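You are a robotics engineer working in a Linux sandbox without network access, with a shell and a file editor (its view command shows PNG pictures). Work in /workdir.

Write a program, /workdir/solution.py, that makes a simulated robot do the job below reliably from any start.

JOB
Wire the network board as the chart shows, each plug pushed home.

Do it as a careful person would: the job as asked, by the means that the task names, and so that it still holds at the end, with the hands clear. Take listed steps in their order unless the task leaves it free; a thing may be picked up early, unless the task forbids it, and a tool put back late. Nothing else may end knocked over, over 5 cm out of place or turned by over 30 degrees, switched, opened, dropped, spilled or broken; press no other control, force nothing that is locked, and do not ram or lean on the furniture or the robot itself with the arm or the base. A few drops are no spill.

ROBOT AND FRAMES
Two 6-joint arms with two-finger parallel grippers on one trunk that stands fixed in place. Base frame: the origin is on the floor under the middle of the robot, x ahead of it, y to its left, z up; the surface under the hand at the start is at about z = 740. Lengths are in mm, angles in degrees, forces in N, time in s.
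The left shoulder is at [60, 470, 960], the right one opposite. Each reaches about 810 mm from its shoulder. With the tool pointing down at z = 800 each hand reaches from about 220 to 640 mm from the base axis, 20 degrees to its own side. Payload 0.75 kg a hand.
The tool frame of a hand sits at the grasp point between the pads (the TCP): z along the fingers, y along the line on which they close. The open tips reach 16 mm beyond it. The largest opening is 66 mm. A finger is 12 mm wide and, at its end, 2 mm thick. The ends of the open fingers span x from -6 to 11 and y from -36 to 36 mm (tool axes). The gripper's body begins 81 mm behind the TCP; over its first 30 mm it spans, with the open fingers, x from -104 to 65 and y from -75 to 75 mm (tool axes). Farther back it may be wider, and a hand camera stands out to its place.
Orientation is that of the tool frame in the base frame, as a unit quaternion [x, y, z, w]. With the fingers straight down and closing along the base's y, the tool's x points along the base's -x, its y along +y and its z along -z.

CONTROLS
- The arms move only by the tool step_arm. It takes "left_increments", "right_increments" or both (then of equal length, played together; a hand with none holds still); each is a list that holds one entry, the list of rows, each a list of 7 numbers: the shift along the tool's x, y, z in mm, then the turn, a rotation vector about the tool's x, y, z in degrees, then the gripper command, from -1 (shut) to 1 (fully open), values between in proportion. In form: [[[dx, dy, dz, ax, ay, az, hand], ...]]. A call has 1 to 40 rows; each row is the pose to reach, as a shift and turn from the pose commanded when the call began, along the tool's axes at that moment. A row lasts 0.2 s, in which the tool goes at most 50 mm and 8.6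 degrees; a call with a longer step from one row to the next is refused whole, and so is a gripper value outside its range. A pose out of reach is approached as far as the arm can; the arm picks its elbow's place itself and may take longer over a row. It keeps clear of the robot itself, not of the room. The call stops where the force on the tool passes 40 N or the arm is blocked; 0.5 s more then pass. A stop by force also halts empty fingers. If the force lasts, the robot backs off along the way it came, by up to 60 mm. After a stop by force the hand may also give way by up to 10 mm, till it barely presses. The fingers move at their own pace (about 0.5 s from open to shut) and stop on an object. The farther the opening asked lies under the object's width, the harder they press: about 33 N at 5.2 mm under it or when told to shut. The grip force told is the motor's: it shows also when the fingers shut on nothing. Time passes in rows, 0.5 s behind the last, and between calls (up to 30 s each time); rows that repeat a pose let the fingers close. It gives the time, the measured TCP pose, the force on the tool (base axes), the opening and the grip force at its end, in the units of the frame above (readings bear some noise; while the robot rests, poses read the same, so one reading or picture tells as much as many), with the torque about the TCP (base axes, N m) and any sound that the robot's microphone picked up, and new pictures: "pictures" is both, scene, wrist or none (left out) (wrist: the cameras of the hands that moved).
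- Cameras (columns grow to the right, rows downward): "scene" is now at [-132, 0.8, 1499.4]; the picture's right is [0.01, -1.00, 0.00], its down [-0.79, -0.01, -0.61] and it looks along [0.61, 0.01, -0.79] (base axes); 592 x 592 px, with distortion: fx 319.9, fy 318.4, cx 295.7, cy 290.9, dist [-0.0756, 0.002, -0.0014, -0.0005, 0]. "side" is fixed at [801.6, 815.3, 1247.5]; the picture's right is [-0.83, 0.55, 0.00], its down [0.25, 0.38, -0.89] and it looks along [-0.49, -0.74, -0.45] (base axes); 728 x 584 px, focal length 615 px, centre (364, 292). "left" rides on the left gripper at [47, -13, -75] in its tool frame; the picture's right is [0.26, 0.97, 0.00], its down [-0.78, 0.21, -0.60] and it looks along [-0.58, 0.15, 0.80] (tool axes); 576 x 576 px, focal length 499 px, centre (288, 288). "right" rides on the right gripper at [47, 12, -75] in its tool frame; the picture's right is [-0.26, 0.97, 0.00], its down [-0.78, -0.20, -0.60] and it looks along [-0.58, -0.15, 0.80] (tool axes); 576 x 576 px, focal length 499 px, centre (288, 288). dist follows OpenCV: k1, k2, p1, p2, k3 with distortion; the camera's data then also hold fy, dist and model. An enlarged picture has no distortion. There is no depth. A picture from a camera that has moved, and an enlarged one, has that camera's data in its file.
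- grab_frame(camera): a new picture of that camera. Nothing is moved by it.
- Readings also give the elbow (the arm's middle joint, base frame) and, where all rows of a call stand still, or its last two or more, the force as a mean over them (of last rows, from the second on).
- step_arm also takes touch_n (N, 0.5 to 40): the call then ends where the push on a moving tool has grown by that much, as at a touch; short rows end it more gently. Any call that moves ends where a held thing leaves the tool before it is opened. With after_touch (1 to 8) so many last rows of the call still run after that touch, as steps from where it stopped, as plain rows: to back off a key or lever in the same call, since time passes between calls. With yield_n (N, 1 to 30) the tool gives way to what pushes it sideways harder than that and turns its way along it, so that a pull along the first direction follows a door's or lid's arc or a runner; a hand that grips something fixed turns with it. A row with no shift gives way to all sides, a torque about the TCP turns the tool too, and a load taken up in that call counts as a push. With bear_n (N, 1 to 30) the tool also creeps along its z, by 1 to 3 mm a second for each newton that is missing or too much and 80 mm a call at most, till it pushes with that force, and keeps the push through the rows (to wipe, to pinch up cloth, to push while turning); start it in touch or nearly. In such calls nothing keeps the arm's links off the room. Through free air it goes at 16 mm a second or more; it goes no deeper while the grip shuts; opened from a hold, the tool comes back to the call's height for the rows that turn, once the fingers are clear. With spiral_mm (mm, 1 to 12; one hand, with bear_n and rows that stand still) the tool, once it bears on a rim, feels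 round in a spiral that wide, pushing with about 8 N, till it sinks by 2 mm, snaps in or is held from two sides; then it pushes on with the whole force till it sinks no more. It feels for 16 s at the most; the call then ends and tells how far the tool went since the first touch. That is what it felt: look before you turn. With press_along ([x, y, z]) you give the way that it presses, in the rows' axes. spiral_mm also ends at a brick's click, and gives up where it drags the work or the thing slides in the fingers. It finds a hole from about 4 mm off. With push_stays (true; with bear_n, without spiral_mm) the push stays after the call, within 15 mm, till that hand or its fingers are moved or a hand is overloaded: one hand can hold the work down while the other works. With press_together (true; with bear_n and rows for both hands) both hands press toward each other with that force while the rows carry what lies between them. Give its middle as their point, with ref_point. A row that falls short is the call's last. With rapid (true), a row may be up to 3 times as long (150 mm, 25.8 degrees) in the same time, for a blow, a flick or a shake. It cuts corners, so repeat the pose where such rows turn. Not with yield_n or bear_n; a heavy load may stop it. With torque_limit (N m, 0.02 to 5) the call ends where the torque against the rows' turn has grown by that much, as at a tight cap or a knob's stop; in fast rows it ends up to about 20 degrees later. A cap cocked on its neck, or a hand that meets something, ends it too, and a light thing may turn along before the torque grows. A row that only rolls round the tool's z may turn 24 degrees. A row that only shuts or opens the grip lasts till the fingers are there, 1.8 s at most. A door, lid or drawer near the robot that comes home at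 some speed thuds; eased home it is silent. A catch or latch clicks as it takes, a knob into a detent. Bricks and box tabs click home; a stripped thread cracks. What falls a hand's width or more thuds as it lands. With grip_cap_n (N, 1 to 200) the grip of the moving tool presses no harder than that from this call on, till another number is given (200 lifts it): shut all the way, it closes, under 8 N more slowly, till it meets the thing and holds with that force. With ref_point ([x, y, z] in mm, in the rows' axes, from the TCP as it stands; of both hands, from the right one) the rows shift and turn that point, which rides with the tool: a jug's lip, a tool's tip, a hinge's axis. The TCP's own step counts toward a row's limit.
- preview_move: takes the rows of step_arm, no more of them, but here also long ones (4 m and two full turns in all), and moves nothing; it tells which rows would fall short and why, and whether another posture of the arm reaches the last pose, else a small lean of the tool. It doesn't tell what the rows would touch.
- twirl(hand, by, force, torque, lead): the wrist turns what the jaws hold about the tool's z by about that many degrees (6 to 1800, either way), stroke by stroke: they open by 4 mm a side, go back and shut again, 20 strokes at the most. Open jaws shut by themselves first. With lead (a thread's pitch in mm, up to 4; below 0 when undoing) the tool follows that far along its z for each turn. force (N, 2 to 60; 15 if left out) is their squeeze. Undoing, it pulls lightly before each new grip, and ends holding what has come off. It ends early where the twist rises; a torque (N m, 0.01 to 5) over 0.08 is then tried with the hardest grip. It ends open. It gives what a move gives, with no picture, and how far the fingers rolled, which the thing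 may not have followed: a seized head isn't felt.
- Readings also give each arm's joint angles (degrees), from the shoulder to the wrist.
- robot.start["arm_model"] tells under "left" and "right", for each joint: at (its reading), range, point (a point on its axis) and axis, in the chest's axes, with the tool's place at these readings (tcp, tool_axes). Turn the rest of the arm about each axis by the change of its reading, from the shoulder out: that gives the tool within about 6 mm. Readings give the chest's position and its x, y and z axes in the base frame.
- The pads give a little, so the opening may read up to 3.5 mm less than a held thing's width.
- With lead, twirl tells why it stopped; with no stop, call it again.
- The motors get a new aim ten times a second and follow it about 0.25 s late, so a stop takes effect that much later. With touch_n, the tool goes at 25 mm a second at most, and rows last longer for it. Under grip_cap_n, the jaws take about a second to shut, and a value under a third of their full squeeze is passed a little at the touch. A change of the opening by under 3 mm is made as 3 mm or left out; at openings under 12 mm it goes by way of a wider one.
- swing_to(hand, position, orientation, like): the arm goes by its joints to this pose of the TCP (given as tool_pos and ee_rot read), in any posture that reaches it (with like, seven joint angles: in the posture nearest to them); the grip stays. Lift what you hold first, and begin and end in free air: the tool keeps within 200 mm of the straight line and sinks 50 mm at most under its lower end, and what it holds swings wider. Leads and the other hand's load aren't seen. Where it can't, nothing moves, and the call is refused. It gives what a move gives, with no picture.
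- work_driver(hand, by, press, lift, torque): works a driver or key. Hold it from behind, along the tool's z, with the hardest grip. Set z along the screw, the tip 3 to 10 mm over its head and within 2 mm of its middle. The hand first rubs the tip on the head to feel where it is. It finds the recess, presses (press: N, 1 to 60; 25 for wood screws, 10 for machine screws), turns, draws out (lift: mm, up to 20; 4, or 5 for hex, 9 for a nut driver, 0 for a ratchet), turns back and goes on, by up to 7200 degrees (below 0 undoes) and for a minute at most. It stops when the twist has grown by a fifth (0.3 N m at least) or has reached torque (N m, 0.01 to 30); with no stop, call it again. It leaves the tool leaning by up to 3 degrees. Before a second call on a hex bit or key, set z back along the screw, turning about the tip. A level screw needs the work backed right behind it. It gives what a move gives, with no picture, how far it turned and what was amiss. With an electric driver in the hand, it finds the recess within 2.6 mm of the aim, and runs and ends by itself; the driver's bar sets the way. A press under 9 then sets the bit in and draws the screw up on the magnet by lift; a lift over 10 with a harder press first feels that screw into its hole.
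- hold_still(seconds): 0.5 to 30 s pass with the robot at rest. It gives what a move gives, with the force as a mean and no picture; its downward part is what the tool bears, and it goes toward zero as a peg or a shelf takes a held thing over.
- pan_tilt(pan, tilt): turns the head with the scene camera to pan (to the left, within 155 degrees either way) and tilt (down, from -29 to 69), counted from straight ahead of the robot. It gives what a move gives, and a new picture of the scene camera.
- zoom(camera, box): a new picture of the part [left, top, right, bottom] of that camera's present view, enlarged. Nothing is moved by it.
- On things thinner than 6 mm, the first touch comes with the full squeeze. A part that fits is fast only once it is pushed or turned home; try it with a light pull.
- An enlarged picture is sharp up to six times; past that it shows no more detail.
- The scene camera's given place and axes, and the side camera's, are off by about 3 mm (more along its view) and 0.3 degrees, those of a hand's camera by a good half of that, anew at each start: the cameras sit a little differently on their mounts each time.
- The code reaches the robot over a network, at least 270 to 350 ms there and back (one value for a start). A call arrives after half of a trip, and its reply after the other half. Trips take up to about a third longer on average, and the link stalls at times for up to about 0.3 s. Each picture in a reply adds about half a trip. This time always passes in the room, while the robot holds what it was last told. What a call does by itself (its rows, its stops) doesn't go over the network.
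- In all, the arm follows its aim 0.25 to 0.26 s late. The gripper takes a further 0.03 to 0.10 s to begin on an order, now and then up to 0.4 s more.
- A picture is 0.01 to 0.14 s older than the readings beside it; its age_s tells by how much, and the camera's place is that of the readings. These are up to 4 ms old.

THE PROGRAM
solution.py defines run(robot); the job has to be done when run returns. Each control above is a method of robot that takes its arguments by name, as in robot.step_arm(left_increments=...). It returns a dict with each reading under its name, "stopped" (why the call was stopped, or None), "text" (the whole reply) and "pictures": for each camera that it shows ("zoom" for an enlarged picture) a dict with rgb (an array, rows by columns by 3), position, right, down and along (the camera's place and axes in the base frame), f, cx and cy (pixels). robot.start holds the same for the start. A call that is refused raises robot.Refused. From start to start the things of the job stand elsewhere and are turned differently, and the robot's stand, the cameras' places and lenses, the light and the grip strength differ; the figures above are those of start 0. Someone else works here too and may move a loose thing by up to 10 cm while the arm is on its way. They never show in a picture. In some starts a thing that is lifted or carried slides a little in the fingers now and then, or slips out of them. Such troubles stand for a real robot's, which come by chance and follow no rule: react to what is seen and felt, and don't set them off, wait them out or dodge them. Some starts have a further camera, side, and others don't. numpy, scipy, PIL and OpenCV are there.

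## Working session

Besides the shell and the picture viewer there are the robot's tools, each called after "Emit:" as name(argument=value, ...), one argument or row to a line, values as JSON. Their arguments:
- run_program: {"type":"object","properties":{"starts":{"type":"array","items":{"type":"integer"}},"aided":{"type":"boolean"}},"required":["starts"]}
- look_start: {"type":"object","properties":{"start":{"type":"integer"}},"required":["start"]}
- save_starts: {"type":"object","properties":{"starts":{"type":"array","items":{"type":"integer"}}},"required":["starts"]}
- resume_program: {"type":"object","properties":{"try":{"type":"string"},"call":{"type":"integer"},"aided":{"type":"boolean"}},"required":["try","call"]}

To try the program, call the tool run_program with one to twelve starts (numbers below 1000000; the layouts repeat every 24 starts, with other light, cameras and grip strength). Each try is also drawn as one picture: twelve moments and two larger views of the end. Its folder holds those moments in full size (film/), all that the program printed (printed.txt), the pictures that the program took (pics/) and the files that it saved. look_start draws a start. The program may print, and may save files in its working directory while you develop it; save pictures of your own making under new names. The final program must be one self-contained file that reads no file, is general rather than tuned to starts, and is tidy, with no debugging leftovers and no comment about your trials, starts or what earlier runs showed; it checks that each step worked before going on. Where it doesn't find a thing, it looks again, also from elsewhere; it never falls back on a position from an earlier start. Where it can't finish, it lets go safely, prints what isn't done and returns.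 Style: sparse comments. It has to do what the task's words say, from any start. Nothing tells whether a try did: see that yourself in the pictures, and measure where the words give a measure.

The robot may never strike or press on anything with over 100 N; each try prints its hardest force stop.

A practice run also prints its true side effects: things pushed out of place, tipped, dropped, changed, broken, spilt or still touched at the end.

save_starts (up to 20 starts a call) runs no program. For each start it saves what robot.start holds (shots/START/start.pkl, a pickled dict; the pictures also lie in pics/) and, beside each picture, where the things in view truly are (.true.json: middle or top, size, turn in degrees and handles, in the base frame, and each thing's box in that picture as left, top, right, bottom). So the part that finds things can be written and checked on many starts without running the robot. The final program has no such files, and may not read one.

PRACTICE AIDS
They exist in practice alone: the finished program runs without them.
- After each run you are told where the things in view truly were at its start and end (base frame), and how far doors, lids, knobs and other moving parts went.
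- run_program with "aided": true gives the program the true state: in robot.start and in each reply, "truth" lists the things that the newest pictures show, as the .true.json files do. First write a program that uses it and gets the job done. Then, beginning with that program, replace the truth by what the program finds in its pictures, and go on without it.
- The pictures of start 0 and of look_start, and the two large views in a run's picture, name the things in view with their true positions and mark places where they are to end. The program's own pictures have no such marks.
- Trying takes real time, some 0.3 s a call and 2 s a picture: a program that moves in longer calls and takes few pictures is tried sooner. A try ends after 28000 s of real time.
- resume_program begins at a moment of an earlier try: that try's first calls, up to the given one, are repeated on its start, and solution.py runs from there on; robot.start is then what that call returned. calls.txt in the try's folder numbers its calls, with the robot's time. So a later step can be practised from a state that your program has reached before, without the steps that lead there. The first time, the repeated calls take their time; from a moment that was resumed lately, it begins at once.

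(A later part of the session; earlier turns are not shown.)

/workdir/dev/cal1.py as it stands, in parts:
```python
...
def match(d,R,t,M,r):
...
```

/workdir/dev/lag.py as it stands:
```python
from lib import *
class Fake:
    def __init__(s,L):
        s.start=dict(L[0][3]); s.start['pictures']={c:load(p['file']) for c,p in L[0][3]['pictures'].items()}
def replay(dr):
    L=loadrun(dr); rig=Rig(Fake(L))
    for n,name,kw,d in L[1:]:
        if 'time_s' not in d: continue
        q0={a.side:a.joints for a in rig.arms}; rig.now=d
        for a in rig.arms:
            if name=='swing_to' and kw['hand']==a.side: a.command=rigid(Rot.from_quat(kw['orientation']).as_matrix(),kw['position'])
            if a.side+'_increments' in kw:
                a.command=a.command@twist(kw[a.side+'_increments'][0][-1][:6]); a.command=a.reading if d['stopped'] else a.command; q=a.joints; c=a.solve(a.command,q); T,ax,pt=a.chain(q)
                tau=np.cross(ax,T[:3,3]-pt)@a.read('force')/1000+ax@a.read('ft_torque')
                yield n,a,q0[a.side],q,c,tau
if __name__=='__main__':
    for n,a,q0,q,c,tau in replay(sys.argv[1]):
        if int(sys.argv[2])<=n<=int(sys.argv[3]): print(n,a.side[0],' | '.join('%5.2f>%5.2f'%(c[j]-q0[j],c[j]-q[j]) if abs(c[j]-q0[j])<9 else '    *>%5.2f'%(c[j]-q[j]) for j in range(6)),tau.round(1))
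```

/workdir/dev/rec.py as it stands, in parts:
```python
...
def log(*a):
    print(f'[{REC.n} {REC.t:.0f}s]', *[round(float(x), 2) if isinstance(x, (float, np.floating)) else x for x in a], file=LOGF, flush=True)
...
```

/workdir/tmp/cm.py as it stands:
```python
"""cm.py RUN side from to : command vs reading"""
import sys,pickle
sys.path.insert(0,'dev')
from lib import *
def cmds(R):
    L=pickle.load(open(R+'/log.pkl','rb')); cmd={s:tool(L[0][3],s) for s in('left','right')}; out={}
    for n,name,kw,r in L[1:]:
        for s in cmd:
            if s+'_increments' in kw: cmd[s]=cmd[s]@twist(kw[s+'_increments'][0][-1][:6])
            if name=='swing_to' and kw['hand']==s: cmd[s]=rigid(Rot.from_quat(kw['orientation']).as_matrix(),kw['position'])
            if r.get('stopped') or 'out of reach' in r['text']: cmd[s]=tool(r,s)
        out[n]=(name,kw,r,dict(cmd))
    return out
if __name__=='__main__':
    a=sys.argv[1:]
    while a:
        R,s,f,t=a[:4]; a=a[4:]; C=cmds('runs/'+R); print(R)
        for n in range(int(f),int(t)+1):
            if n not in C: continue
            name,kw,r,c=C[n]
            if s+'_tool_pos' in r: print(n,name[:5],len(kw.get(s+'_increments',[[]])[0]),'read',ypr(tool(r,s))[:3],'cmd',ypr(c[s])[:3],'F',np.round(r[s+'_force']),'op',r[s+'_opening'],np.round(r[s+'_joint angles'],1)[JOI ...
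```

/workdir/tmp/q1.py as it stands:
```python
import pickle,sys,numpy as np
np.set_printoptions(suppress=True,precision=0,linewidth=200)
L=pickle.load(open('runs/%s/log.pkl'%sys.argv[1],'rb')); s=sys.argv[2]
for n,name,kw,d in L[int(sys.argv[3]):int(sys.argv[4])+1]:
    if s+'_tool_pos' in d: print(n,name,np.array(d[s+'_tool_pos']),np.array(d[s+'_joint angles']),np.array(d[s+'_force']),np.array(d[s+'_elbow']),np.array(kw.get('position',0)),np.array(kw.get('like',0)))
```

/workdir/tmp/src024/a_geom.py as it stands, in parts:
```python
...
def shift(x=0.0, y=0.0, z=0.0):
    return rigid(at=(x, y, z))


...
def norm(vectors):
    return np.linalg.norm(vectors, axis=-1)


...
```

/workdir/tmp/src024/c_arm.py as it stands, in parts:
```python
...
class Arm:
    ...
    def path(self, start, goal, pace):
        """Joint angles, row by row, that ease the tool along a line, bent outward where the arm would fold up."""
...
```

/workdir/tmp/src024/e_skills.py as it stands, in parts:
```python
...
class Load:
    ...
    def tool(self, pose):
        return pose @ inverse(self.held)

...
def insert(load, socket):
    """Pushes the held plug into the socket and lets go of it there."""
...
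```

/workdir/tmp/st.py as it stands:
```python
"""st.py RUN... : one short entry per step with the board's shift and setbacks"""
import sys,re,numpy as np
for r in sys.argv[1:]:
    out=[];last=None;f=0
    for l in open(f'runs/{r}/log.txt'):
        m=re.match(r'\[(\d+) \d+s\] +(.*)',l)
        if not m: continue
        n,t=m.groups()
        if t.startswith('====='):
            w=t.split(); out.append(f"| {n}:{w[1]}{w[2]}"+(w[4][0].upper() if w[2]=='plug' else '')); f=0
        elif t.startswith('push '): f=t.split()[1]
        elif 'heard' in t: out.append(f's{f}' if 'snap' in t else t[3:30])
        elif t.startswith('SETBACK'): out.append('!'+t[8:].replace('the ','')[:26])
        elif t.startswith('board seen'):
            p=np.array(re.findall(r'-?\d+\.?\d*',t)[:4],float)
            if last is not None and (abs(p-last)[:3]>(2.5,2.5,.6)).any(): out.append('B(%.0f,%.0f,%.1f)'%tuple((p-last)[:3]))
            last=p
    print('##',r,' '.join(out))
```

View /workdir/tmp/la.png

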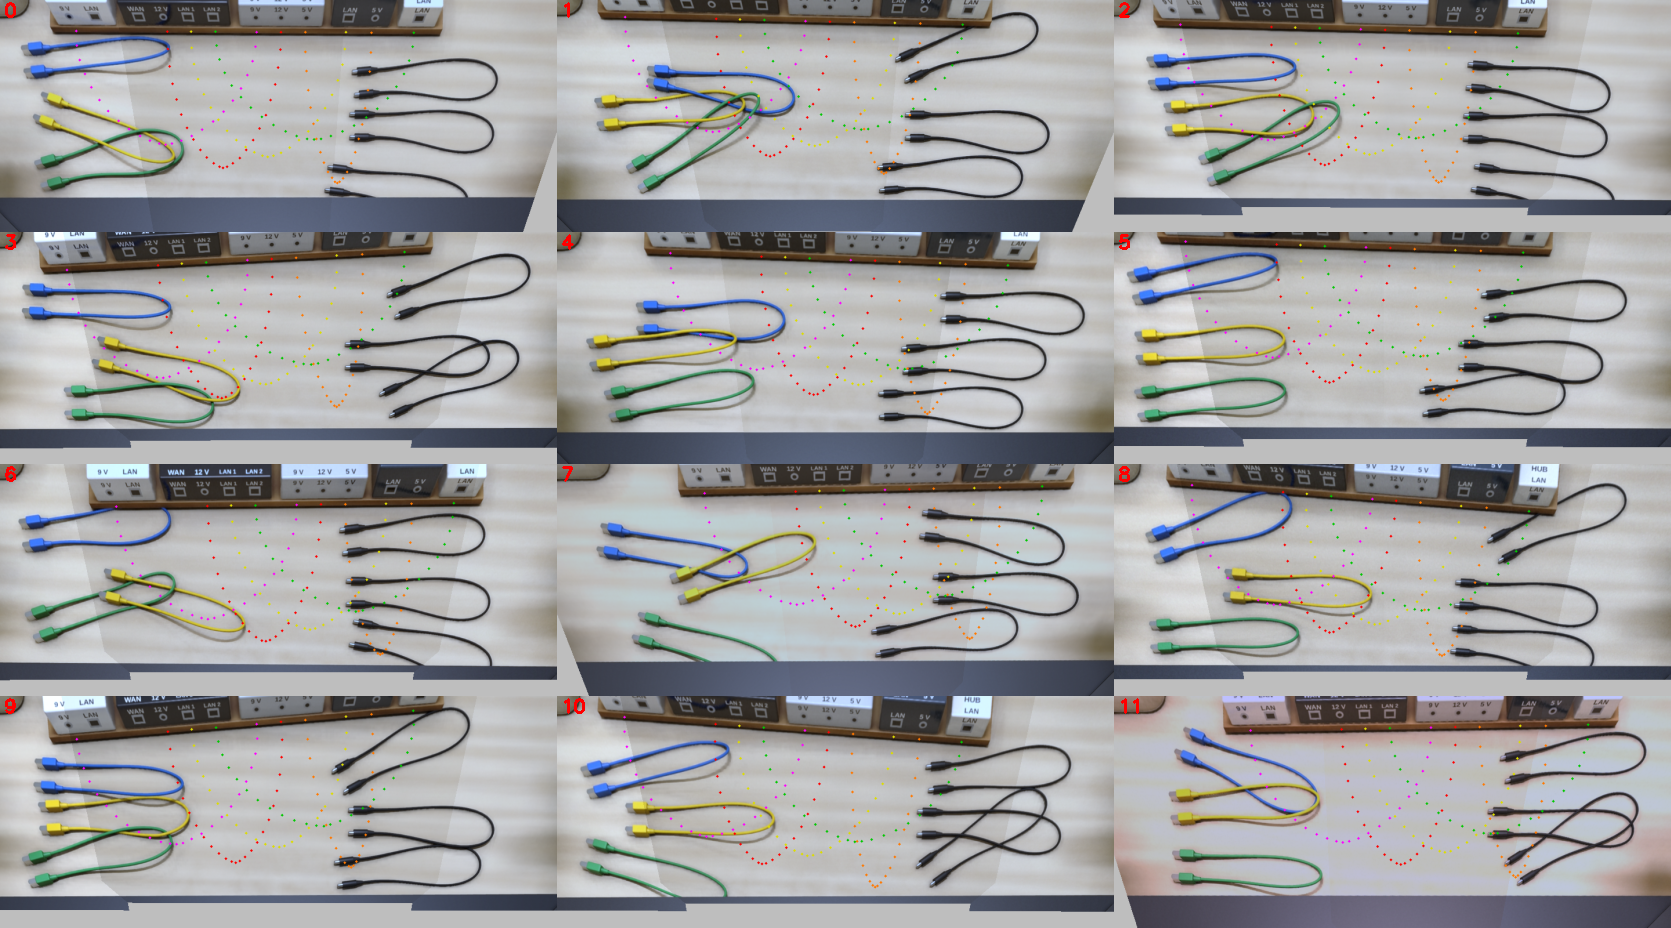

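```bash
cd /workdir; python tmp/st.py 024_start103 024_start100 024_start114 | cut -c1-1800
```

```text
## 024_start103 | 17:6plugR s12 | 58:0tow | 94:0plugL s8 | 132:7plugR s12 | 171:3plugR s8 | 214:10plugR s8 | 257:8look | 270:8plugR s14 | 311:11tow | 354:5look | 367:5plugR s12 | 408:5look | 421:11drag | 441:5look | 454:5look | 467:11drag | 485:5look | 498:5look | 511:5look | 524:11drag | 544:5look | 557:5look | 570:5look | 583:11drag | 602:5look | 615:5look | 628:5look | 641:11drag | 659:5look | 672:5look | 684:5look | 697:11drag | 715:5look | 728:5look | 741:5look | 754:11drag | 773:5look | 786:5look | 798:5look | 811:11drag | 830:5look | 843:5look | 856:5look | 869:11drag | 889:5look | 902:5look | 914:5look | 927:11drag | 946:5look | 959:5look | 971:5look | 984:11drag | 1003:5look | 1016:5look | 1029:5look | 1042:11drag | 1061:5look | 1074:5look | 1086:5look | 1099:11drag | 1118:5look | 1131:5look | 1143:5look | 1156:11drag | 1175:5look | 1188:5look | 1200:5look | 1213:11drag | 1232:5look | 1245:5look
## 024_start100 | 17:6plugR s12 | 58:0tow | 85:0plugL s12 | 127:7plugR s12 | 167:3tow | 190:3plugL s12 | 231:10plugR s12 | 273:8plugR s14 | 314:11tow | 358:5look | 371:5look | 384:5look | 397:5plugL s8 | 434:5look | 447:11drag | 471:11plugR !fingers do not hold plug's | 488:11pull !plug does not lie as it wa | 497:5look | 510:11plugR s12 | 580:9tow | 624:4plugL s12 | 666:9plugR s14 | 709:2plugL s12 | 785:1plugL s14
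## 024_start114 | 17:6plugR s12 | 59:0tow | 85:0plugL s12 | 128:7plugR s12 | 169:3tow | 192:3plugL s12 | 233:10plugR s18 | 278:8look | 291:8plugR s8 | 333:11tow | 376:5look | 389:5look | 402:5look | 415:5plugL s12 | 456:5look | 469:11drag !fingers missed cable | 481:5look | 494:11drag | 514:5look | 527:11pull !a pose was out of reach !a pose was out of reach | 547:11pull !there is no room for hand  | 557:5look | 570:11plugR !plug does not lie as it wa | 579:5look | 592:11plugR !plug does not lie as it wa | 601:11drag | 625:11plugR s16 | 681:4plugL !fingers do not hold plug's | 698:4pull | 737:4plugL s8 | 798:9tow | 822:9plugR s14 | 887:2plugL s14 | 965:1plugL s14
```

```bash
cd /workdir; cat tmp/lag.py; cat tmp/r4.py; cat dev/rec.py; cat tmp/ed.py; cat tmp/c5.py
```

```text
"""lag.py RUN from to ...: compact call list with position, lag, opening"""
import sys
sys.path.insert(0,'tmp')
from cm import *
a=sys.argv[1:]
while a:
    R,f,t=a[:3]; a=a[3:]; C=cmds('runs/'+R); out=[]
    for n in range(int(f),int(t)+1):
        if n not in C: continue
        name,kw,r,c=C[n]; ss=[s for s in c if s+'_increments' in kw or kw.get('hand')==s]
        if len(ss)==1:
            s=ss[0]; p=tool(r,s)[:3,3]; out.append('%d%s%s(%d,%d,%d)L%d,%d o%.0f'%(n,s[0],'S'*(name=='swing_to')+'P'*bool(r['pictures']),*p,norm((c[s][:3,3]-p)[:2]),c[s][2,3]-p[2],r[s+'_opening']))
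    print(R,' '.join(out))
import sys,re,glob
sys.path.insert(0,'tmp')
from cm import *
for R in sorted(glob.glob('runs/%s_*'%sys.argv[1])):
    C=cmds(R);rows=[];names=[]
    for n,(name,kw,r,c) in C.items():
        ss=[s for s in c if s+'_increments' in kw]
        if len(ss)!=1 or r.get('stopped'): continue
        s=ss[0]; inc=np.array(kw[s+'_increments'][0])
        if inc[-1,6]>-1 or r[s+'_opening']<1.5 or norm(inc[-1,:3])<25 or r['pictures']: continue
        p=tool(r,s)[:3,3]; rad=unit((p-(60,470*(1 if s=='left' else -1),0))*(1,1,0)); F=np.array(r[s+'_force'])
        rows.append([F@rad,np.cross(rad,F)[2],F[2],norm((c[s][:3,3]-p)[:2])]); names.append(f'{n}{s[0]}')
    rows=np.array(rows); print(R[-2:],len(rows),np.percentile(abs(rows),95,axis=0).round(),' '.join('%s:%d,%d,%d,L%d'%(n,*r.round()) for n,r in zip(names,rows) if abs(r[0])>11 or abs(r[1])>3.5 or r[3]>8.5)[:330])


import pickle, time, traceback
np.set_printoptions(suppress=True, linewidth=200, precision=2, legacy='1.25')
class Rec:
    def __init__(s, robot):
        s.r = robot; s.log = []; s.start = robot.start; s.Refused = robot.Refused; s.n = 0; s.truth = robot.start.get('truth'); s.notes = []
        s.keep('start', {}, robot.start)
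    def keep(s, name, kw, r):
        d = {k: v for k, v in r.items() if k != 'pictures'}
        d['pictures'] = {c: {k: v for k, v in p.items() if k != 'rgb'} for c, p in (r.get('pictures') or {}).items()}
        s.log.append((s.n, name, kw, d))
        if r.get('truth'): s.truth = r['truth']
        if 'time_s' in r: s.t = r['time_s']
    def __getattr__(s, name):
        f = getattr(s.r, name)
        def g(**kw):
            s.n += 1
            r = f(**kw)
            s.keep(name, kw, r)
            for l in r['text'].split('\n'):
                if 'time_s' in r and not l.startswith(('time_s', 'left_', 'right_', 'chest', 'head pan', 'left joints allow', 'right joints allow', 'stops so far')): log('  >>', l)
            return r
        return g
def log(*a):
    print(f'[{REC.n} {REC.t:.0f}s]', *[round(float(x), 2) if isinstance(x, (float, np.floating)) else x for x in a], file=LOGF, flush=True)
def ypr(P): return np.r_[P[:3, 3], Rotation.from_matrix(P[:3, :3]).as_euler('ZYX', degrees=True)].round(1)
def note(tag, **kw):
    REC.notes.append((REC.n, tag, kw))
_main = globals().get('main') or run
def run(robot):
    global REC, LOGF
    REC = Rec(robot); LOGF = open('log.txt', 'w'); t = time.time()
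    try: _main(REC)
    except Exception: log(traceback.format_exc()); print(traceback.format_exc()[-600:])
    finally:
        pickle.dump(REC.log, open('log.pkl', 'wb')); pickle.dump(REC.notes, open('notes.pkl', 'wb')); log('real', time.time() - t, 'cpu', time.process_time())
def paint(C, leads, k=.6):
    im = np.ascontiguousarray((C.colours[:, :, ::-1] * 190 * (.6 + .4 * C.seen[..., None])).clip(0, 255).astype(np.uint8)); px = lambda p: np.int32(np.rint((np.asarray(p)[..., :2] - MAP_CORNER)[..., ::-1]))
    for l, c in zip(leads[::-1], [(0, 0, 255), (255, 255, 0), (255, 0, 255)] * 2):
        for q in px(l[0].cable)[::2]: cv2.circle(im, q.tolist(), 2, c, -1)
        for p in l: cv2.arrowedLine(im, px(carry(p.pose, (10, 0, 0))).tolist(), px(carry(p.pose, (35, 0, 0))).tolist(), c, 2, tipLength=.4)
    return cv2.resize(im[50:500, 110:1150][::-1, ::-1], None, fx=k, fy=k, interpolation=cv2.INTER_AREA)
def debug_survey(job):
    cv2.imwrite('sv%04d.jpg' % REC.n, paint(job.chart, job.leads, 1))
    log('survey', sorted(job.seated), sorted(job.snapped ^ set(job.seated)), ' | '.join('%s c%.0f ' % (l[0].colour[:3], l[0].cost) + ' '.join('%d,%d,%d' % (*p.middle[:2], p.yaw) if p.socket is None else '#%d' % p.socket for p in l) for l in job.leads))
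    r = job.rig; note('job', state=r.state.copy(), cover=r.cover.copy(), mounts=[a.mount for a in r.arms], cmd=[a.command for a in r.arms], grip=[a.grip for a in r.arms], snapped=set(job.snapped), entered=set(job.entered), place=job.place, wire=job.wire)
import glob
def rep(a,b,files=None):
    hits=[p for p in (files or sorted(glob.glob('/workdir/src/*.py'))) if a in open(p).read()]
    assert len(hits)==1,(hits,a)
    s=open(hits[0]).read(); assert s.count(a)==1,(s.count(a),a); open(hits[0],'w').write(s.replace(a,b))
def between(a,z,b,files=None):
    """replace from the start of a up to the start of z"""
    hits=[p for p in (files or sorted(glob.glob('/workdir/src/*.py'))) if a in open(p).read()]
    assert len(hits)==1,(hits,a)
    s=open(hits[0]).read(); assert s.count(a)==1,a; i=s.index(a); j=s.index(z,i+1) if z else len(s); open(hits[0],'w').write(s[:i]+b+s[j:])
import sys,time; sys.path.insert(0,'dev')
from sv import *
import importlib.util as iu; sp=iu.spec_from_file_location('lg','dev/lag.py'); m=iu.module_from_spec(sp); sp.loader.exec_module(m); Fake=m.Fake
for k in range(int(sys.argv[1]),24,2):
    t=time.time(); C,b=chart(k); n,d,_=sets()[k]; J=Job(Fake(list(loadrun(d).values()))); J.rig.state[12:]=b; J.chart=C
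    J.leads=[l for c in C.layers for l in find_leads(C,c,3 if c=='black' else 1,[],[],[],[])]
    best=[min(J.steps(w),key=lambda s:s.cost) for w in list(WIRES)[:1]+list(WIRES)[3:]]; o=[]
    for s in best:
        h=''
        if s.plug is not None and s.plug.shape is NETWORK and s.name[1]!='drag':
            A=s.action.args; arm=[a for a in A if isinstance(a,Arm)][0]; pitch,lean=(A[4:6] if s.name[1][:2]=='pl' else A[2:4])
            T=level(s.plug.pose,NETWORK)@hold(NETWORK,pitch,lean); x,y,_=T[:3,3]
            tops=[rigid(T[:3,:3],(a,min(y+140,500),TABLE_Z+hh)) for hh in (300,250,200) for a in (np.clip(x,340,420),420,470)]
            ok=[t for t in tops if can_reach(arm,t)]; h=' h%d,%d'%(ok[0][0,3],ok[0][2,3]-TABLE_Z) if ok else ' NOHOIST'
        o.append('%d%s%.0f(%s)%s'%(s.name[0],s.name[1][:4],s.cost-WIRES[s.wire],s.plug and '%d,%d'%tuple(s.plug.middle[:2]),h))
    print(k,' '.join(o),'far %d'%max(p.middle[0] for l in J.leads for p in l if p.colour=='black'),flush=True)
```

```bash
cd /workdir && cat > tmp/r6.py <<'E'
import sys,re,glob
sys.path.insert(0,'tmp')
from cm import *
allr={True:[],False:[]}
for R in sorted(glob.glob('runs/%s_*'%sys.argv[1])):
    C=cmds(R);out=[];last={}
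    for n,(name,kw,r,c) in C.items():
        ss=[s for s in c if s+'_increments' in kw]
        if len(ss)==1 and not r.get('stopped') and ss[0] in last:
            s=ss[0]; inc=np.array(kw[s+'_increments'][0]); p=tool(r,s)[:3,3]; q=last[s]
            if c[s][2,3]-q[1]>25 and q[0]<850:
                hold=bool(inc[-1,6]==-1 and r[s+'_opening']>1); F=np.array(r[s+'_force']); lag=c[s][:3,3]-p
                row=[norm(F),F[2],norm(lag[:2]),lag[2]]; allr[hold].append(row)
                if lag[2]>12.5: out.append('%d%s%s:F%d,%d L%d,%d'%(n,s[0],'H'*hold,*np.round(row)))
        for s in c: last[s]=(tool(r,s)[2,3],c[s][2,3])
    print(R[-3:],' '.join(out)[:420])
for h in allr: print(h,len(allr[h]),np.percentile(allr[h],[2,50,90,98],axis=0).round(1).tolist())
E
python tmp/r6.py 024
```

```text
Traceback (most recent call last):
  File "/workdir/tmp/r6.py", line 15, in <module>
    for s in c: last[s]=(tool(r,s)[2,3],c[s][2,3])
                         ~~~~^^^^^
  File "/workdir/dev/lib.py", line 5, in tool
    def tool(d,h): return rigid(Rot.from_quat(d[h+'_ee_rot']).as_matrix(),d[h+'_tool_pos'])
                                              ~^^^^^^^^^^^^^
KeyError: 'left_ee_rot'
```

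```bash
cd /workdir && sed -i "s/        for s in c: last/        for s in c if 'left_ee_rot' in r else (): last/" tmp/r6.py && python tmp/r6.py 024
```

```text
100 11l:F4,-4 L5,13 48l:F4,-3 L5,16 52r:F4,-4 L5,14 78r:F4,-3 L6,15 79r:F4,-4 L7,17 117r:F14,-3 L3,14 157l:F4,-3 L5,13 161r:F4,-4 L5,15 183r:F4,-4 L5,16 184r:F3,-3 L4,17 221r:F4,-4 L6,17 263l:F5,-4 L6,17 304l:F4,-4 L6,17 308r:F3,-3 L4,13 351l:F3,-3 L6,14 352l:F4,-4 L5,15 402lH:F4,-3 L5,16 426l:F6,-3 L4,15 570l:F6,-3 L6,18 617l:F4,-4 L6,13 618l:F4,-3 L4,14 656r:F4,-4 L5,14 699l:F7,-2 L5,13 775r:F3,-3 L6,17 847r:F3,-3 L6,2
102 25rH:F7,-5 L6,16 26rH:F4,-3 L8,18 55r:F3,-3 L5,14 88r:F10,-4 L8,30 89r:F3,-3 L10,35 127r:F4,-3 L5,19 168l:F4,-3 L5,13 172r:F4,-4 L5,14 186rH:F4,-3 L7,13 201r:F10,-4 L8,29 202r:F3,-3 L9,34 238r:F3,-3 L5,15 279l:F7,-4 L5,15 321r:F3,-3 L5,13 363l:F4,-4 L5,13 364l:F4,-4 L5,13 521r:F4,-4 L6,16 590r:F4,-4 L5,18
103 11l:F3,-3 L5,16 24rH:F6,-4 L5,14 25rH:F4,-4 L6,15 48l:F3,-3 L5,15 52r:F3,-3 L6,14 70rH:F6,-4 L5,13 87r:F3,-3 L11,30 88r:F4,-3 L8,32 122r:F4,-2 L5,15 161l:F4,-4 L4,16 208r:F4,-4 L6,19 247l:F4,-4 L5,15 301l:F3,-3 L6,18 347l:F5,-2 L5,15 348l:F4,-3 L4,18 398l:F4,-4 L6,14 402r:F3,-3 L5,15 824r:F4,-4 L6,13 883r:F4,-4 L3,13 940r:F4,-4 L6,13
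104 16r:F4,-4 L4,13 36r:F3,-3 L6,20 37r:F3,-2 L4,15 74l:F4,-3 L5,14 78r:F4,-4 L5,17 118r:F3,-3 L5,16 158l:F5,-4 L5,14 162r:F3,-3 L6,15 184r:F3,-3 L7,16 185r:F4,-4 L6,16 223r:F4,-3 L7,18 262l:F4,-3 L6,16 302l:F3,-3 L4,15 306r:F4,-4 L5,14 349l:F5,-3 L6,16 350l:F4,-3 L6,17 388lH:F9,-4 L6,14 389lH:F4,-4 L7,17 415r:F4,-4 L6,14 502l:F4,-4 L8,17 503l:F5,-5 L8,17 567rH:F4,-4 L4,13 575r:F19,-12 L5,18 576r:F16,-12 L4,23
106 26rH:F3,-3 L9,16 53l:F3,-3 L5,13 57r:F4,-4 L5,18 87r:F5,-3 L5,16 88r:F3,-3 L5,18 128r:F4,-3 L5,15 167l:F4,-3 L6,14 171r:F4,-4 L4,16 196r:F4,-3 L6,18 197r:F3,-3 L5,20 232r:F3,-3 L5,17 274l:F4,-4 L6,16 278r:F2,-2 L4,15 319l:F4,-4 L5,16 369l:F4,-3 L4,17 370l:F4,-4 L4,19 429r:F4,-4 L5,17 448rH:F4,-4 L10,23 449rH:F4,-3 L8,22 498l:F4,-4 L5,20 544l:F3,-3 L6,18 545l:F3,-3 L6,17 605r:F4,-4 L5,17 624rH:F4,-4 L11,23 625rH:F4,-3
107 11l:F2,-2 L5,14 26rH:F4,-4 L7,15 53r:F3,-3 L6,14 79r:F3,-3 L8,19 80r:F3,-3 L7,19 116r:F4,-3 L3,16 155l:F7,-3 L5,14 159r:F4,-4 L5,13 186r:F8,-4 L7,17 187r:F4,-4 L8,21 224r:F4,-4 L5,16 264l:F3,-3 L3,18 349l:F6,-4 L7,16 350l:F4,-3 L6,18 431l:F4,-4 L7,17 432l:F3,-3 L7,16 490r:F4,-4 L6,15 556l:F3,-3 L4,18 632r:F3,-3 L5,16 633l:F4,-4 L4,13 754r:F3,-2 L5,17
108 11l:F4,-4 L5,13 25rH:F3,-3 L8,13 49l:F3,-3 L5,15 91lH:F4,-4 L4,13 118r:F3,-3 L6,17 161l:F4,-4 L5,15 190r:F4,-4 L5,16 191r:F3,-3 L5,16 224r:F3,-3 L5,14 325l:F3,-3 L5,18 458l:F4,-3 L6,13 582l:F5,-4 L4,14 627l:F4,-2 L4,13 722rH:F3,-3 L5,16 723rH:F4,-4 L5,18 761r:F4,-3 L5,16 762r:F3,-3 L5,16 781r:F3,-3 L6,16 782r:F3,-2 L5,14 844l:F5,-4 L4,17 920r:F3,-2 L5,13 991r:F4,-3 L5,16
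114 16r:F4,-4 L4,13 49l:F4,-3 L5,15 53r:F4,-4 L5,19 78r:F4,-4 L6,19 79r:F3,-3 L6,19 118r:F4,-4 L6,18 159l:F4,-4 L5,14 163r:F3,-3 L5,17 185r:F4,-4 L6,20 186r:F4,-4 L5,19 223r:F10,-3 L4,13 268l:F7,-4 L4,16 272r:F4,-4 L5,13 323l:F4,-4 L6,13 327r:F3,-3 L4,15 369l:F4,-4 L4,19 370l:F4,-4 L3,20 420lH:F3,-3 L4,17 446r:F3,-3 L6,17 573r:F3,-3 L7,25 595r:F4,-3 L7,24 606rH:F5,-4 L5,15 671l:F3,-3 L6,19 730r:F4,-4 L8,25 731r:F4,-4 L7,
117 11l:F3,-3 L5,14 38rH:F4,-4 L10,16 53r:F2,-2 L10,30 54r:F3,-2 L8,30 90r:F8,-3 L6,14 129l:F4,-4 L5,15 169l:F5,-3 L4,15 211l:F4,-4 L6,14 215r:F3,-3 L5,15 255l:F6,-3 L4,16 319r:F4,-4 L7,13 330r:F4,-4 L8,16 396l:F5,-3 L4,15 441l:F4,-4 L7,21 442l:F4,-4 L5,19 453lH:F8,-4 L6,15 454lH:F3,-3 L7,20 516rH:F11,-5 L8,15 517rH:F6,-4 L6,18 568l:F3,-2 L5,15 628l:F5,-2 L6,16 689l:F4,-4 L6,13 693r:F4,-4 L5,14
118 16r:F3,-3 L5,15 52r:F7,-3 L7,17 53r:F5,-3 L7,20 94r:F8,-3 L5,14 111lH:F8,-3 L3,16 141r:F4,-4 L5,17 171r:F6,-4 L6,18 172r:F3,-3 L5,20 212r:F5,-3 L4,17 250r:F4,-4 L4,19 251l:F4,-4 L5,15 293l:F5,-5 L7,16 297r:F3,-3 L4,15 312rH:F5,-3 L4,15 340l:F4,-4 L4,16 344r:F3,-3 L6,13 386l:F4,-4 L7,18 387l:F3,-3 L6,18 453r:F5,-3 L6,18 454l:F3,-3 L4,15 514l:F4,-4 L6,17 518r:F4,-4 L5,14 548lH:F20,-13 L8,15 601l:F4,-4 L7,21 602l:F3,-2 
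t97 16r:F4,-4 L5,13 48l:F4,-3 L6,14 52r:F4,-4 L4,18 76r:F3,-3 L5,18 77r:F4,-4 L5,19 115r:F4,-3 L6,18 160r:F4,-4 L5,18 189r:F5,-3 L5,18 190r:F3,-3 L5,20 225r:F3,-3 L4,18 264l:F6,-4 L5,16 268r:F4,-4 L4,13 304r:F5,-3 L4,14 305l:F3,-3 L6,15 309r:F4,-4 L5,16 351l:F4,-4 L4,17 352l:F3,-3 L5,16 390lH:F5,-3 L6,17 391lH:F3,-3 L7,14 417r:F4,-4 L7,15 503l:F4,-4 L6,16 504l:F4,-4 L5,15 518rH:F4,-4 L10,17 519rH:F3,-3 L8,16 541l:F3,-3 L
t99 50l:F3,-3 L6,13 54r:F3,-3 L3,17 85r:F4,-4 L5,19 86r:F3,-3 L5,19 124r:F8,-4 L5,16 165l:F3,-3 L5,14 169r:F3,-3 L5,15 205lH:F3,-3 L5,14 228r:F3,-3 L4,15 269l:F3,-2 L6,16 311l:F5,-4 L3,15 315r:F5,-3 L4,14 357l:F3,-3 L8,22 358l:F2,-1 L5,18 410lH:F8,-4 L5,17 411lH:F4,-4 L6,20 500l:F6,-3 L5,16 501l:F4,-4 L5,19 559r:F3,-3 L7,14 560r:F3,-3 L6,14 631r:F15,-9 L4,15
True 289 [[2.9, -10.9, 1.4, 1.0], [4.2, -3.7, 4.5, 6.7], [7.2, -2.8, 7.5, 15.1], [15.4, -1.9, 10.4, 22.1]]
False 766 [[1.7, -4.6, 0.3, -0.2], [4.1, -3.2, 4.2, 9.9], [9.1, 0.3, 6.3, 17.5], [11.7, 2.0, 7.6, 21.2]]
```

```bash
cd /workdir && cat > tmp/r7.py <<'E'
import sys,re,glob
sys.path.insert(0,'tmp')
from cm import *
for R in sorted(glob.glob('runs/%s_*'%sys.argv[1])):
    C=cmds(R);out=[]
    for n,(name,kw,r,c) in C.items():
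        ss=[s for s in c if s+'_increments' in kw]
        if len(ss)==1:
            s=ss[0]; F=np.array(r[s+'_force']); p=tool(r,s)[:3,3]
            if F[2]<-6.5 and p[2]>775 and norm(np.array(kw[s+'_increments'][0])[-1,:3])>15: out.append('%d%s:%d,%d,o%.0f'%(n,s[0],norm(F),F[2],r[s+'_opening']))
    print(R[-3:],' '.join(out)[:400])
E
python tmp/r7.py 024; python tmp/r7.py 023
```

```text
100 
102 468l:12,-8,o12 469l:13,-11,o12 470l:15,-10,o12
103 
104 570r:19,-7,o1 575r:19,-12,o26 576r:15,-12,o27
106 
107 
108 
114 
117 
118 547l:10,-8,o14 548l:19,-13,o14 569l:13,-10,o4 624l:21,-17,o12 625l:21,-18,o12 626l:20,-14,o12 628l:15,-12,o12 629l:12,-10,o12
t97 453l:10,-7,o27 708l:15,-11,o3 709l:19,-17,o3 710l:11,-7,o3 712l:15,-14,o3 812l:25,-9,o12 813l:15,-13,o12
t99 631r:14,-9,o5
t50 
t51 412r:19,-13,o12
t52 
t54 405l:11,-8,o12 406l:12,-10,o12 407l:9,-8,o12
t56 
t57 363l:26,-21,o14 364l:38,-28,o14 369l:20,-9,o14 370l:21,-21,o14 371l:21,-17,o14 372l:23,-18,o14 373l:22,-18,o14 374l:21,-16,o14
t58 
t59 
t62 
t63 
t65 
t69 580r:16,-15,o14 582r:14,-12,o14 584r:16,-11,o14
```

```bash
cd /workdir; cat > tmp/r8.py <<'E'
import sys,re,glob
sys.path.insert(0,'tmp')
from cm import *
for R in sorted(glob.glob('runs/%s_*'%sys.argv[1])):
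    C=cmds(R);out=[];step=''
    for l in open(R+'/log.txt'):
        if '=====' in l: step=l.split()[3]+l.split()[4]
        m=re.match(r'\[(\d+) \d+s\] cable (\S+)',l)
        if m:
            n=int(m[1]); name,kw,r,c=C[n-1]; s=[s for s in c if s+'_increments' in kw][0]; T=tool(r,s); r2=C[n-2][2]
            out.append('%d:%s(%d,%d,%d)%s o%.1f>%.1f'%(n,step,*(T@shift(8,0,16))[:3,3],'T'*bool(r2['stopped']),r[s+'_opening'],float(m[2])))
    print(R[-3:],' | '.join(out)[:620])
E
python tmp/r8.py 024
```

```text
100 452:11drag(230,18,749)T o2.6>2.6
102 
103 425:11drag(220,-58,742)T o3.5>3.5 | 471:11drag(226,-56,742)T o2.6>2.6 | 528:11drag(225,-57,746)T o2.9>2.9 | 587:11drag(224,-48,742)T o2.6>2.6 | 645:11drag(216,-51,742)T o2.9>2.9 | 701:11drag(217,-45,752)T o2.9>2.9 | 758:11drag(222,-45,751)T o2.3>2.3 | 815:11drag(223,-45,742)T o2.6>2.6 | 873:11drag(215,-47,743)T o2.9>2.9 | 931:11drag(222,-43,742)T o2.6>2.6 | 988:11drag(223,-55,751)T o2.3>2.3 | 1046:11drag(221,-47,750)T o2.6>2.6 | 1103:11drag(221,-51,752)T o2.6>2.6 | 1160:11drag(221,-45,750)T o2.9>2.9 | 1217:11drag(221,-46,742)T o2.9>2.9
104 442:11drag(218,67,739)T o0.0>0.0 | 467:11drag(217,67,739)T o0.0>0.0 | 492:11drag(212,68,734)T o2.5>2.5 | 553:11drag(220,-37,742)T o0.0>0.0 | 566:11drag(233,-16,743)T o1.4>1.1
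106 73:0pull(373,-188,738) o1.8>1.8
107 655:1drag(470,276,750)T o0.0>0.0 | 673:1pull(480,281,739) o6.1>6.1
108 260:10drag(285,-122,740)T o1.8>1.8 | 649:4pull(307,147,745) o2.8>0.0 | 772:9drag(307,79,748)T o3.1>3.1
114 473:11drag(269,77,743)T o0.0>0.0 | 498:11drag(249,92,753)T o3.0>3.0 | 605:11drag(265,104,737)T o3.2>3.0 | 705:4pull(357,-1,751) o13.8>13.8
117 291:8drag(229,-172,740)T o2.0>2.0 | 344:8pull(311,-376,742) o2.0>1.6 | 717:11drag(203,-80,750)T o0.0>0.0 | 742:11drag(205,-81,739)T o0.0>0.0 | 767:11drag(201,-79,748)T o0.0>0.0 | 781:11drag(231,-56,745)T o0.4>0.4 | 795:11drag(237,-72,738)T o0.0>0.0 | 807:11drag(234,-74,739)T o0.0>0.0
118 568:11drag(422,189,744)T o3.7>3.7 | 587:11drag(284,202,740)T o2.5>2.5 | 650:5drag(396,172,743)T o0.0>0.0
t97 176:3pull(306,-133,747) o5.1>4.9 | 445:11drag(220,169,741)T o3.0>3.0 | 490:11drag(225,186,740)T o1.3>1.1 | 696:9pull(427,147,745) o0.0>0.0 | 708:9drag(440,124,742)T o3.2>3.4 | 727:9drag(428,129,737)T o3.4>3.2
t99 463:11drag(227,70,743)T o0.0>0.0 | 488:11drag(219,72,739)T o3.1>3.1 | 551:11drag(218,-14,750)T o2.6>2.6 | 609:11drag(224,58,743)T o0.0>0.0 | 622:11drag(234,48,746)T o2.2>2.2
```

```bash
cd /workdir && tmp/rg 024_start117 17 40 . 170 | head -24; python tmp/q1.py 024_start117 right 19 27; tmp/rg 024_start118 17 32 . 170 | head -16;  python tmp/q1.py 024_start118 right 19 26
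```

```text
[17] survey [] [] blu c3 392,332,95 432,337,95 | yel c-1 274,288,80 314,283,80 | bla c1 309,-195,90 269,-194,90 | bla c0 389,-160,85 429,-162,85
[17] ===== 6 plug in right 1.75 0 [430 -150 85.] [6, 'right', 35, -24, 1]
[20] locate [0.9] [1.0, 0.93, 0.79] 72 [0.9 -1.3 0.4 1.5 -0.3 0.1]
[21] locate [0.58, 0.89, 0.86] [0.92, 0.94, 0.74] 157 [0.5 -0.3 0.1 -0.5 0.8 0.1]
[21] locate [0.64] [0.28, 0.87, 0.73] 163 [-0.2 -0.4 0.5 -2.5 -3.6 -0.3]
[22] >> stopped in row 5 (right hand): the force on the tool passed its limit at 42 N 
[22] SETBACK stopped in row 5 (right hand): the force on the tool passed its limit at 42 N 
[31] board seen [493.2 -79.68 -2.15] 0.53 [481.95 -76.86 -1.25]
[31] survey [] [] blu c-5 392,332,95 432,337,95 | yel c-8 274,288,80 314,283,80 | bla c-8 269,-195,90 309,-195,90 | bla c-8 389,-160,85 429,-163,85
[31] ===== 0 tow -5 0 [390 -148 85.] ['right', 30, 0, 'left', 0]
[31] rest at [356 150 747 55 0 0.]
[32] locate [0.94] [1.0, 1.0, 0.78] 71 [2.6 -3.5 -1.2 1.3 0.7 0.6]
[33] locate [0.94, 0.95, 0.73] [1.0, 1.0, 0.82] 162 [0.1 -0.1 0.1 0 -0.3 -1 ]
[33] locate [0.62] [0.27, 0.92, 0.33] 172 [-0.2 -0.1 0.6 -0.7 -3.2 0.7]
[37] shut 9.8 [-1.7 1.8 -0.6 0.1 -0.1 -0.4] [394.3 -146.2 744.3 86.4 0.4 -1 ]
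[38] locate [0.7] [0.83, 0.88, 0.5] 57 [-0.3 -0.2 0.5 0.1 0.1 90 ]
[38] locate [0.87] [1.0, 0.96, 0.77] 55 [-1.7 0 1.1 0 1 90 ]
19 swing_to [ 380. -195.  841.] [ 36.  13.   0. 132. -74. -11.  21.] [-3. -2.  2.] [ 162. -397. 1239.] [ 386. -191.  847.] [ 35.  13.   0. 131. -74. -12.  21.]
20 step_arm [ 405. -196.  783.] [ 32.  26.   0. 127. -53. -17.  -4.] [-2. -1.  3.] [ 215. -372. 1204.] 0 0
21 step_arm [ 424. -176.  768.] [ 33.  31.   0. 121. -53. -18.  -5.] [-2. -2.  2.] [ 233. -358. 1186.] 0 0
22 step_arm [ 428. -175.  762.] [ 33.  33.   0. 121. -49. -19.  -8.] [-0.  0. -1.] [ 238. -355. 1180.] 0 0
23 step_arm [ 429. -176.  861.] [  33.   17.    0.  121. -103.  -14.   48.] [-0. -0. -3.] [ 180. -393. 1231.] 0 0
24 step_arm [ 424. -188.  865.] [  33.   14.    0.  124. -100.  -10.   48.] [ 4.  2. -3.] [ 169. -398. 1237.] 0 0
25 swing_to [ 396. -255.  894.] [ 39.   1.   0. 135. -73.  13.  36.] [ 4.  2. -1.] [ 109. -430. 1259.] [ 396. -253.  902.] [ 39.  -1.   0. 135. -73.  13.  36.]
26 step_arm [ 315. -436.  996.] [  8. -16.   0. 120.  -0.  78.   9.] [-2.  1. -3.] [  32. -474. 1265.] 0 0
27 pan_tilt [ 315. -436.  996.] [  8. -16.   0. 120.  -0.  79.   9.] [ 0.  0. -2.] [  32. -474. 1265.] 0 0
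[17] survey [] [] blu c5 484,412,70 520,399,75 | yel c6 393,416,75 432,407,75 | gre c8 307,358,115 344,374,115 | bla c1 473,-225,115 509,-206,115 | bla c-1 339,-5,110
[17] ===== 6 tow 1.75 0 [504 -195 115.] ['right', -15, -8, 'left', 0]
[17] rest at [308 -270 747 75 0 0.]
[18] locate [0.96] [0.93, 1.0, 0.88] 91 [3 -1.2 -2 1.7 0.8 -3.1]
[19] locate [0.92, 0.94, 0.92] [0.85, 1.0, 0.88] 208 [-0.3 -0.1 0.1 -0.2 0.1 -2.1]
[19] locate [0.53] [0.07, 0.96, 0.17] 209 [0 0.2 -0.7 -0.3 -0.7 1.1]
[22] >> stopped in row 1 (right hand): the force on the tool passed its limit at 40 N 
[22] SETBACK stopped in row 1 (right hand): the force on the tool passed its limit at 40 N 
[30] board seen [564.91 66.64 -2.5 ] 0.94 [563.54 70.19 -2.34]
[30] survey [] [] blu c-3 484,412,70 520,399,75 | yel c-2 393,416,75 432,407,75 | gre c-0 307,358,115 344,374,115 | bla c-8 473,-225,115 509,-206,115 | bla c-9 339,-
[30] ===== 0 tow -5 0 [468 -214 115.] ['right', 30, 0, 'left', 0]
[30] rest at [308 165 747 75 0 0.]
[31] locate [0.93] [0.86, 1.0, 0.8] 75 [5 -3.1 0.1 1.9 -0.1 0.5]
[32] locate [0.94, 0.93, 0.93] [0.93, 1.0, 0.81] 169 [-0.4 0.2 0.1 0 -0.6 -1.7]
[32] locate [0.59] [0.19, 0.96, 0.22] 180 [-0.1 -0.1 0.5 -0.4 -2.2 1.4]
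19 step_arm [ 505. -207.  770.] [ 37.  45.   0.  80. -20.  53. -66.] [-2. -1.  2.] [ 264. -319. 1131.] 0 0
20 step_arm [ 504. -205.  758.] [ 37.  46.   0.  80. -20.  52. -65.] [-9. -7.  7.] [ 266. -315. 1125.] 0 0
21 step_arm [ 505. -205.  758.] [ 37.  47.   0.  79. -20.  53. -65.] [-15. -11.  18.] [ 267. -314. 1123.] 0 0
22 step_arm [ 506. -204.  757.] [ 37.  47.   0.  78. -20.  53. -65.] [3. 2. 1.] [ 267. -314. 1122.] 0 0
23 step_arm [ 505. -203.  758.] [ 37.  47.   0.  78. -20.  54. -66.] [-0.  0. -0.] [ 267. -314. 1122.] 0 0
24 step_arm [ 500. -205.  858.] [ 37.  37.   0.  76. -17.  67. -71.] [-0.  0. -3.] [ 242. -333. 1165.] 0 0
25 step_arm [ 315. -428. 1006.] [  8. -17.   0. 118.   2.  80.   8.] [5. 1. 2.] [  28. -475. 1264.] 0 0
26 pan_tilt [ 315. -429. 1006.] [  8. -17.   0. 119.   2.  80.   8.] [4. 1. 1.] [  28. -475. 1264.] 0 0
```

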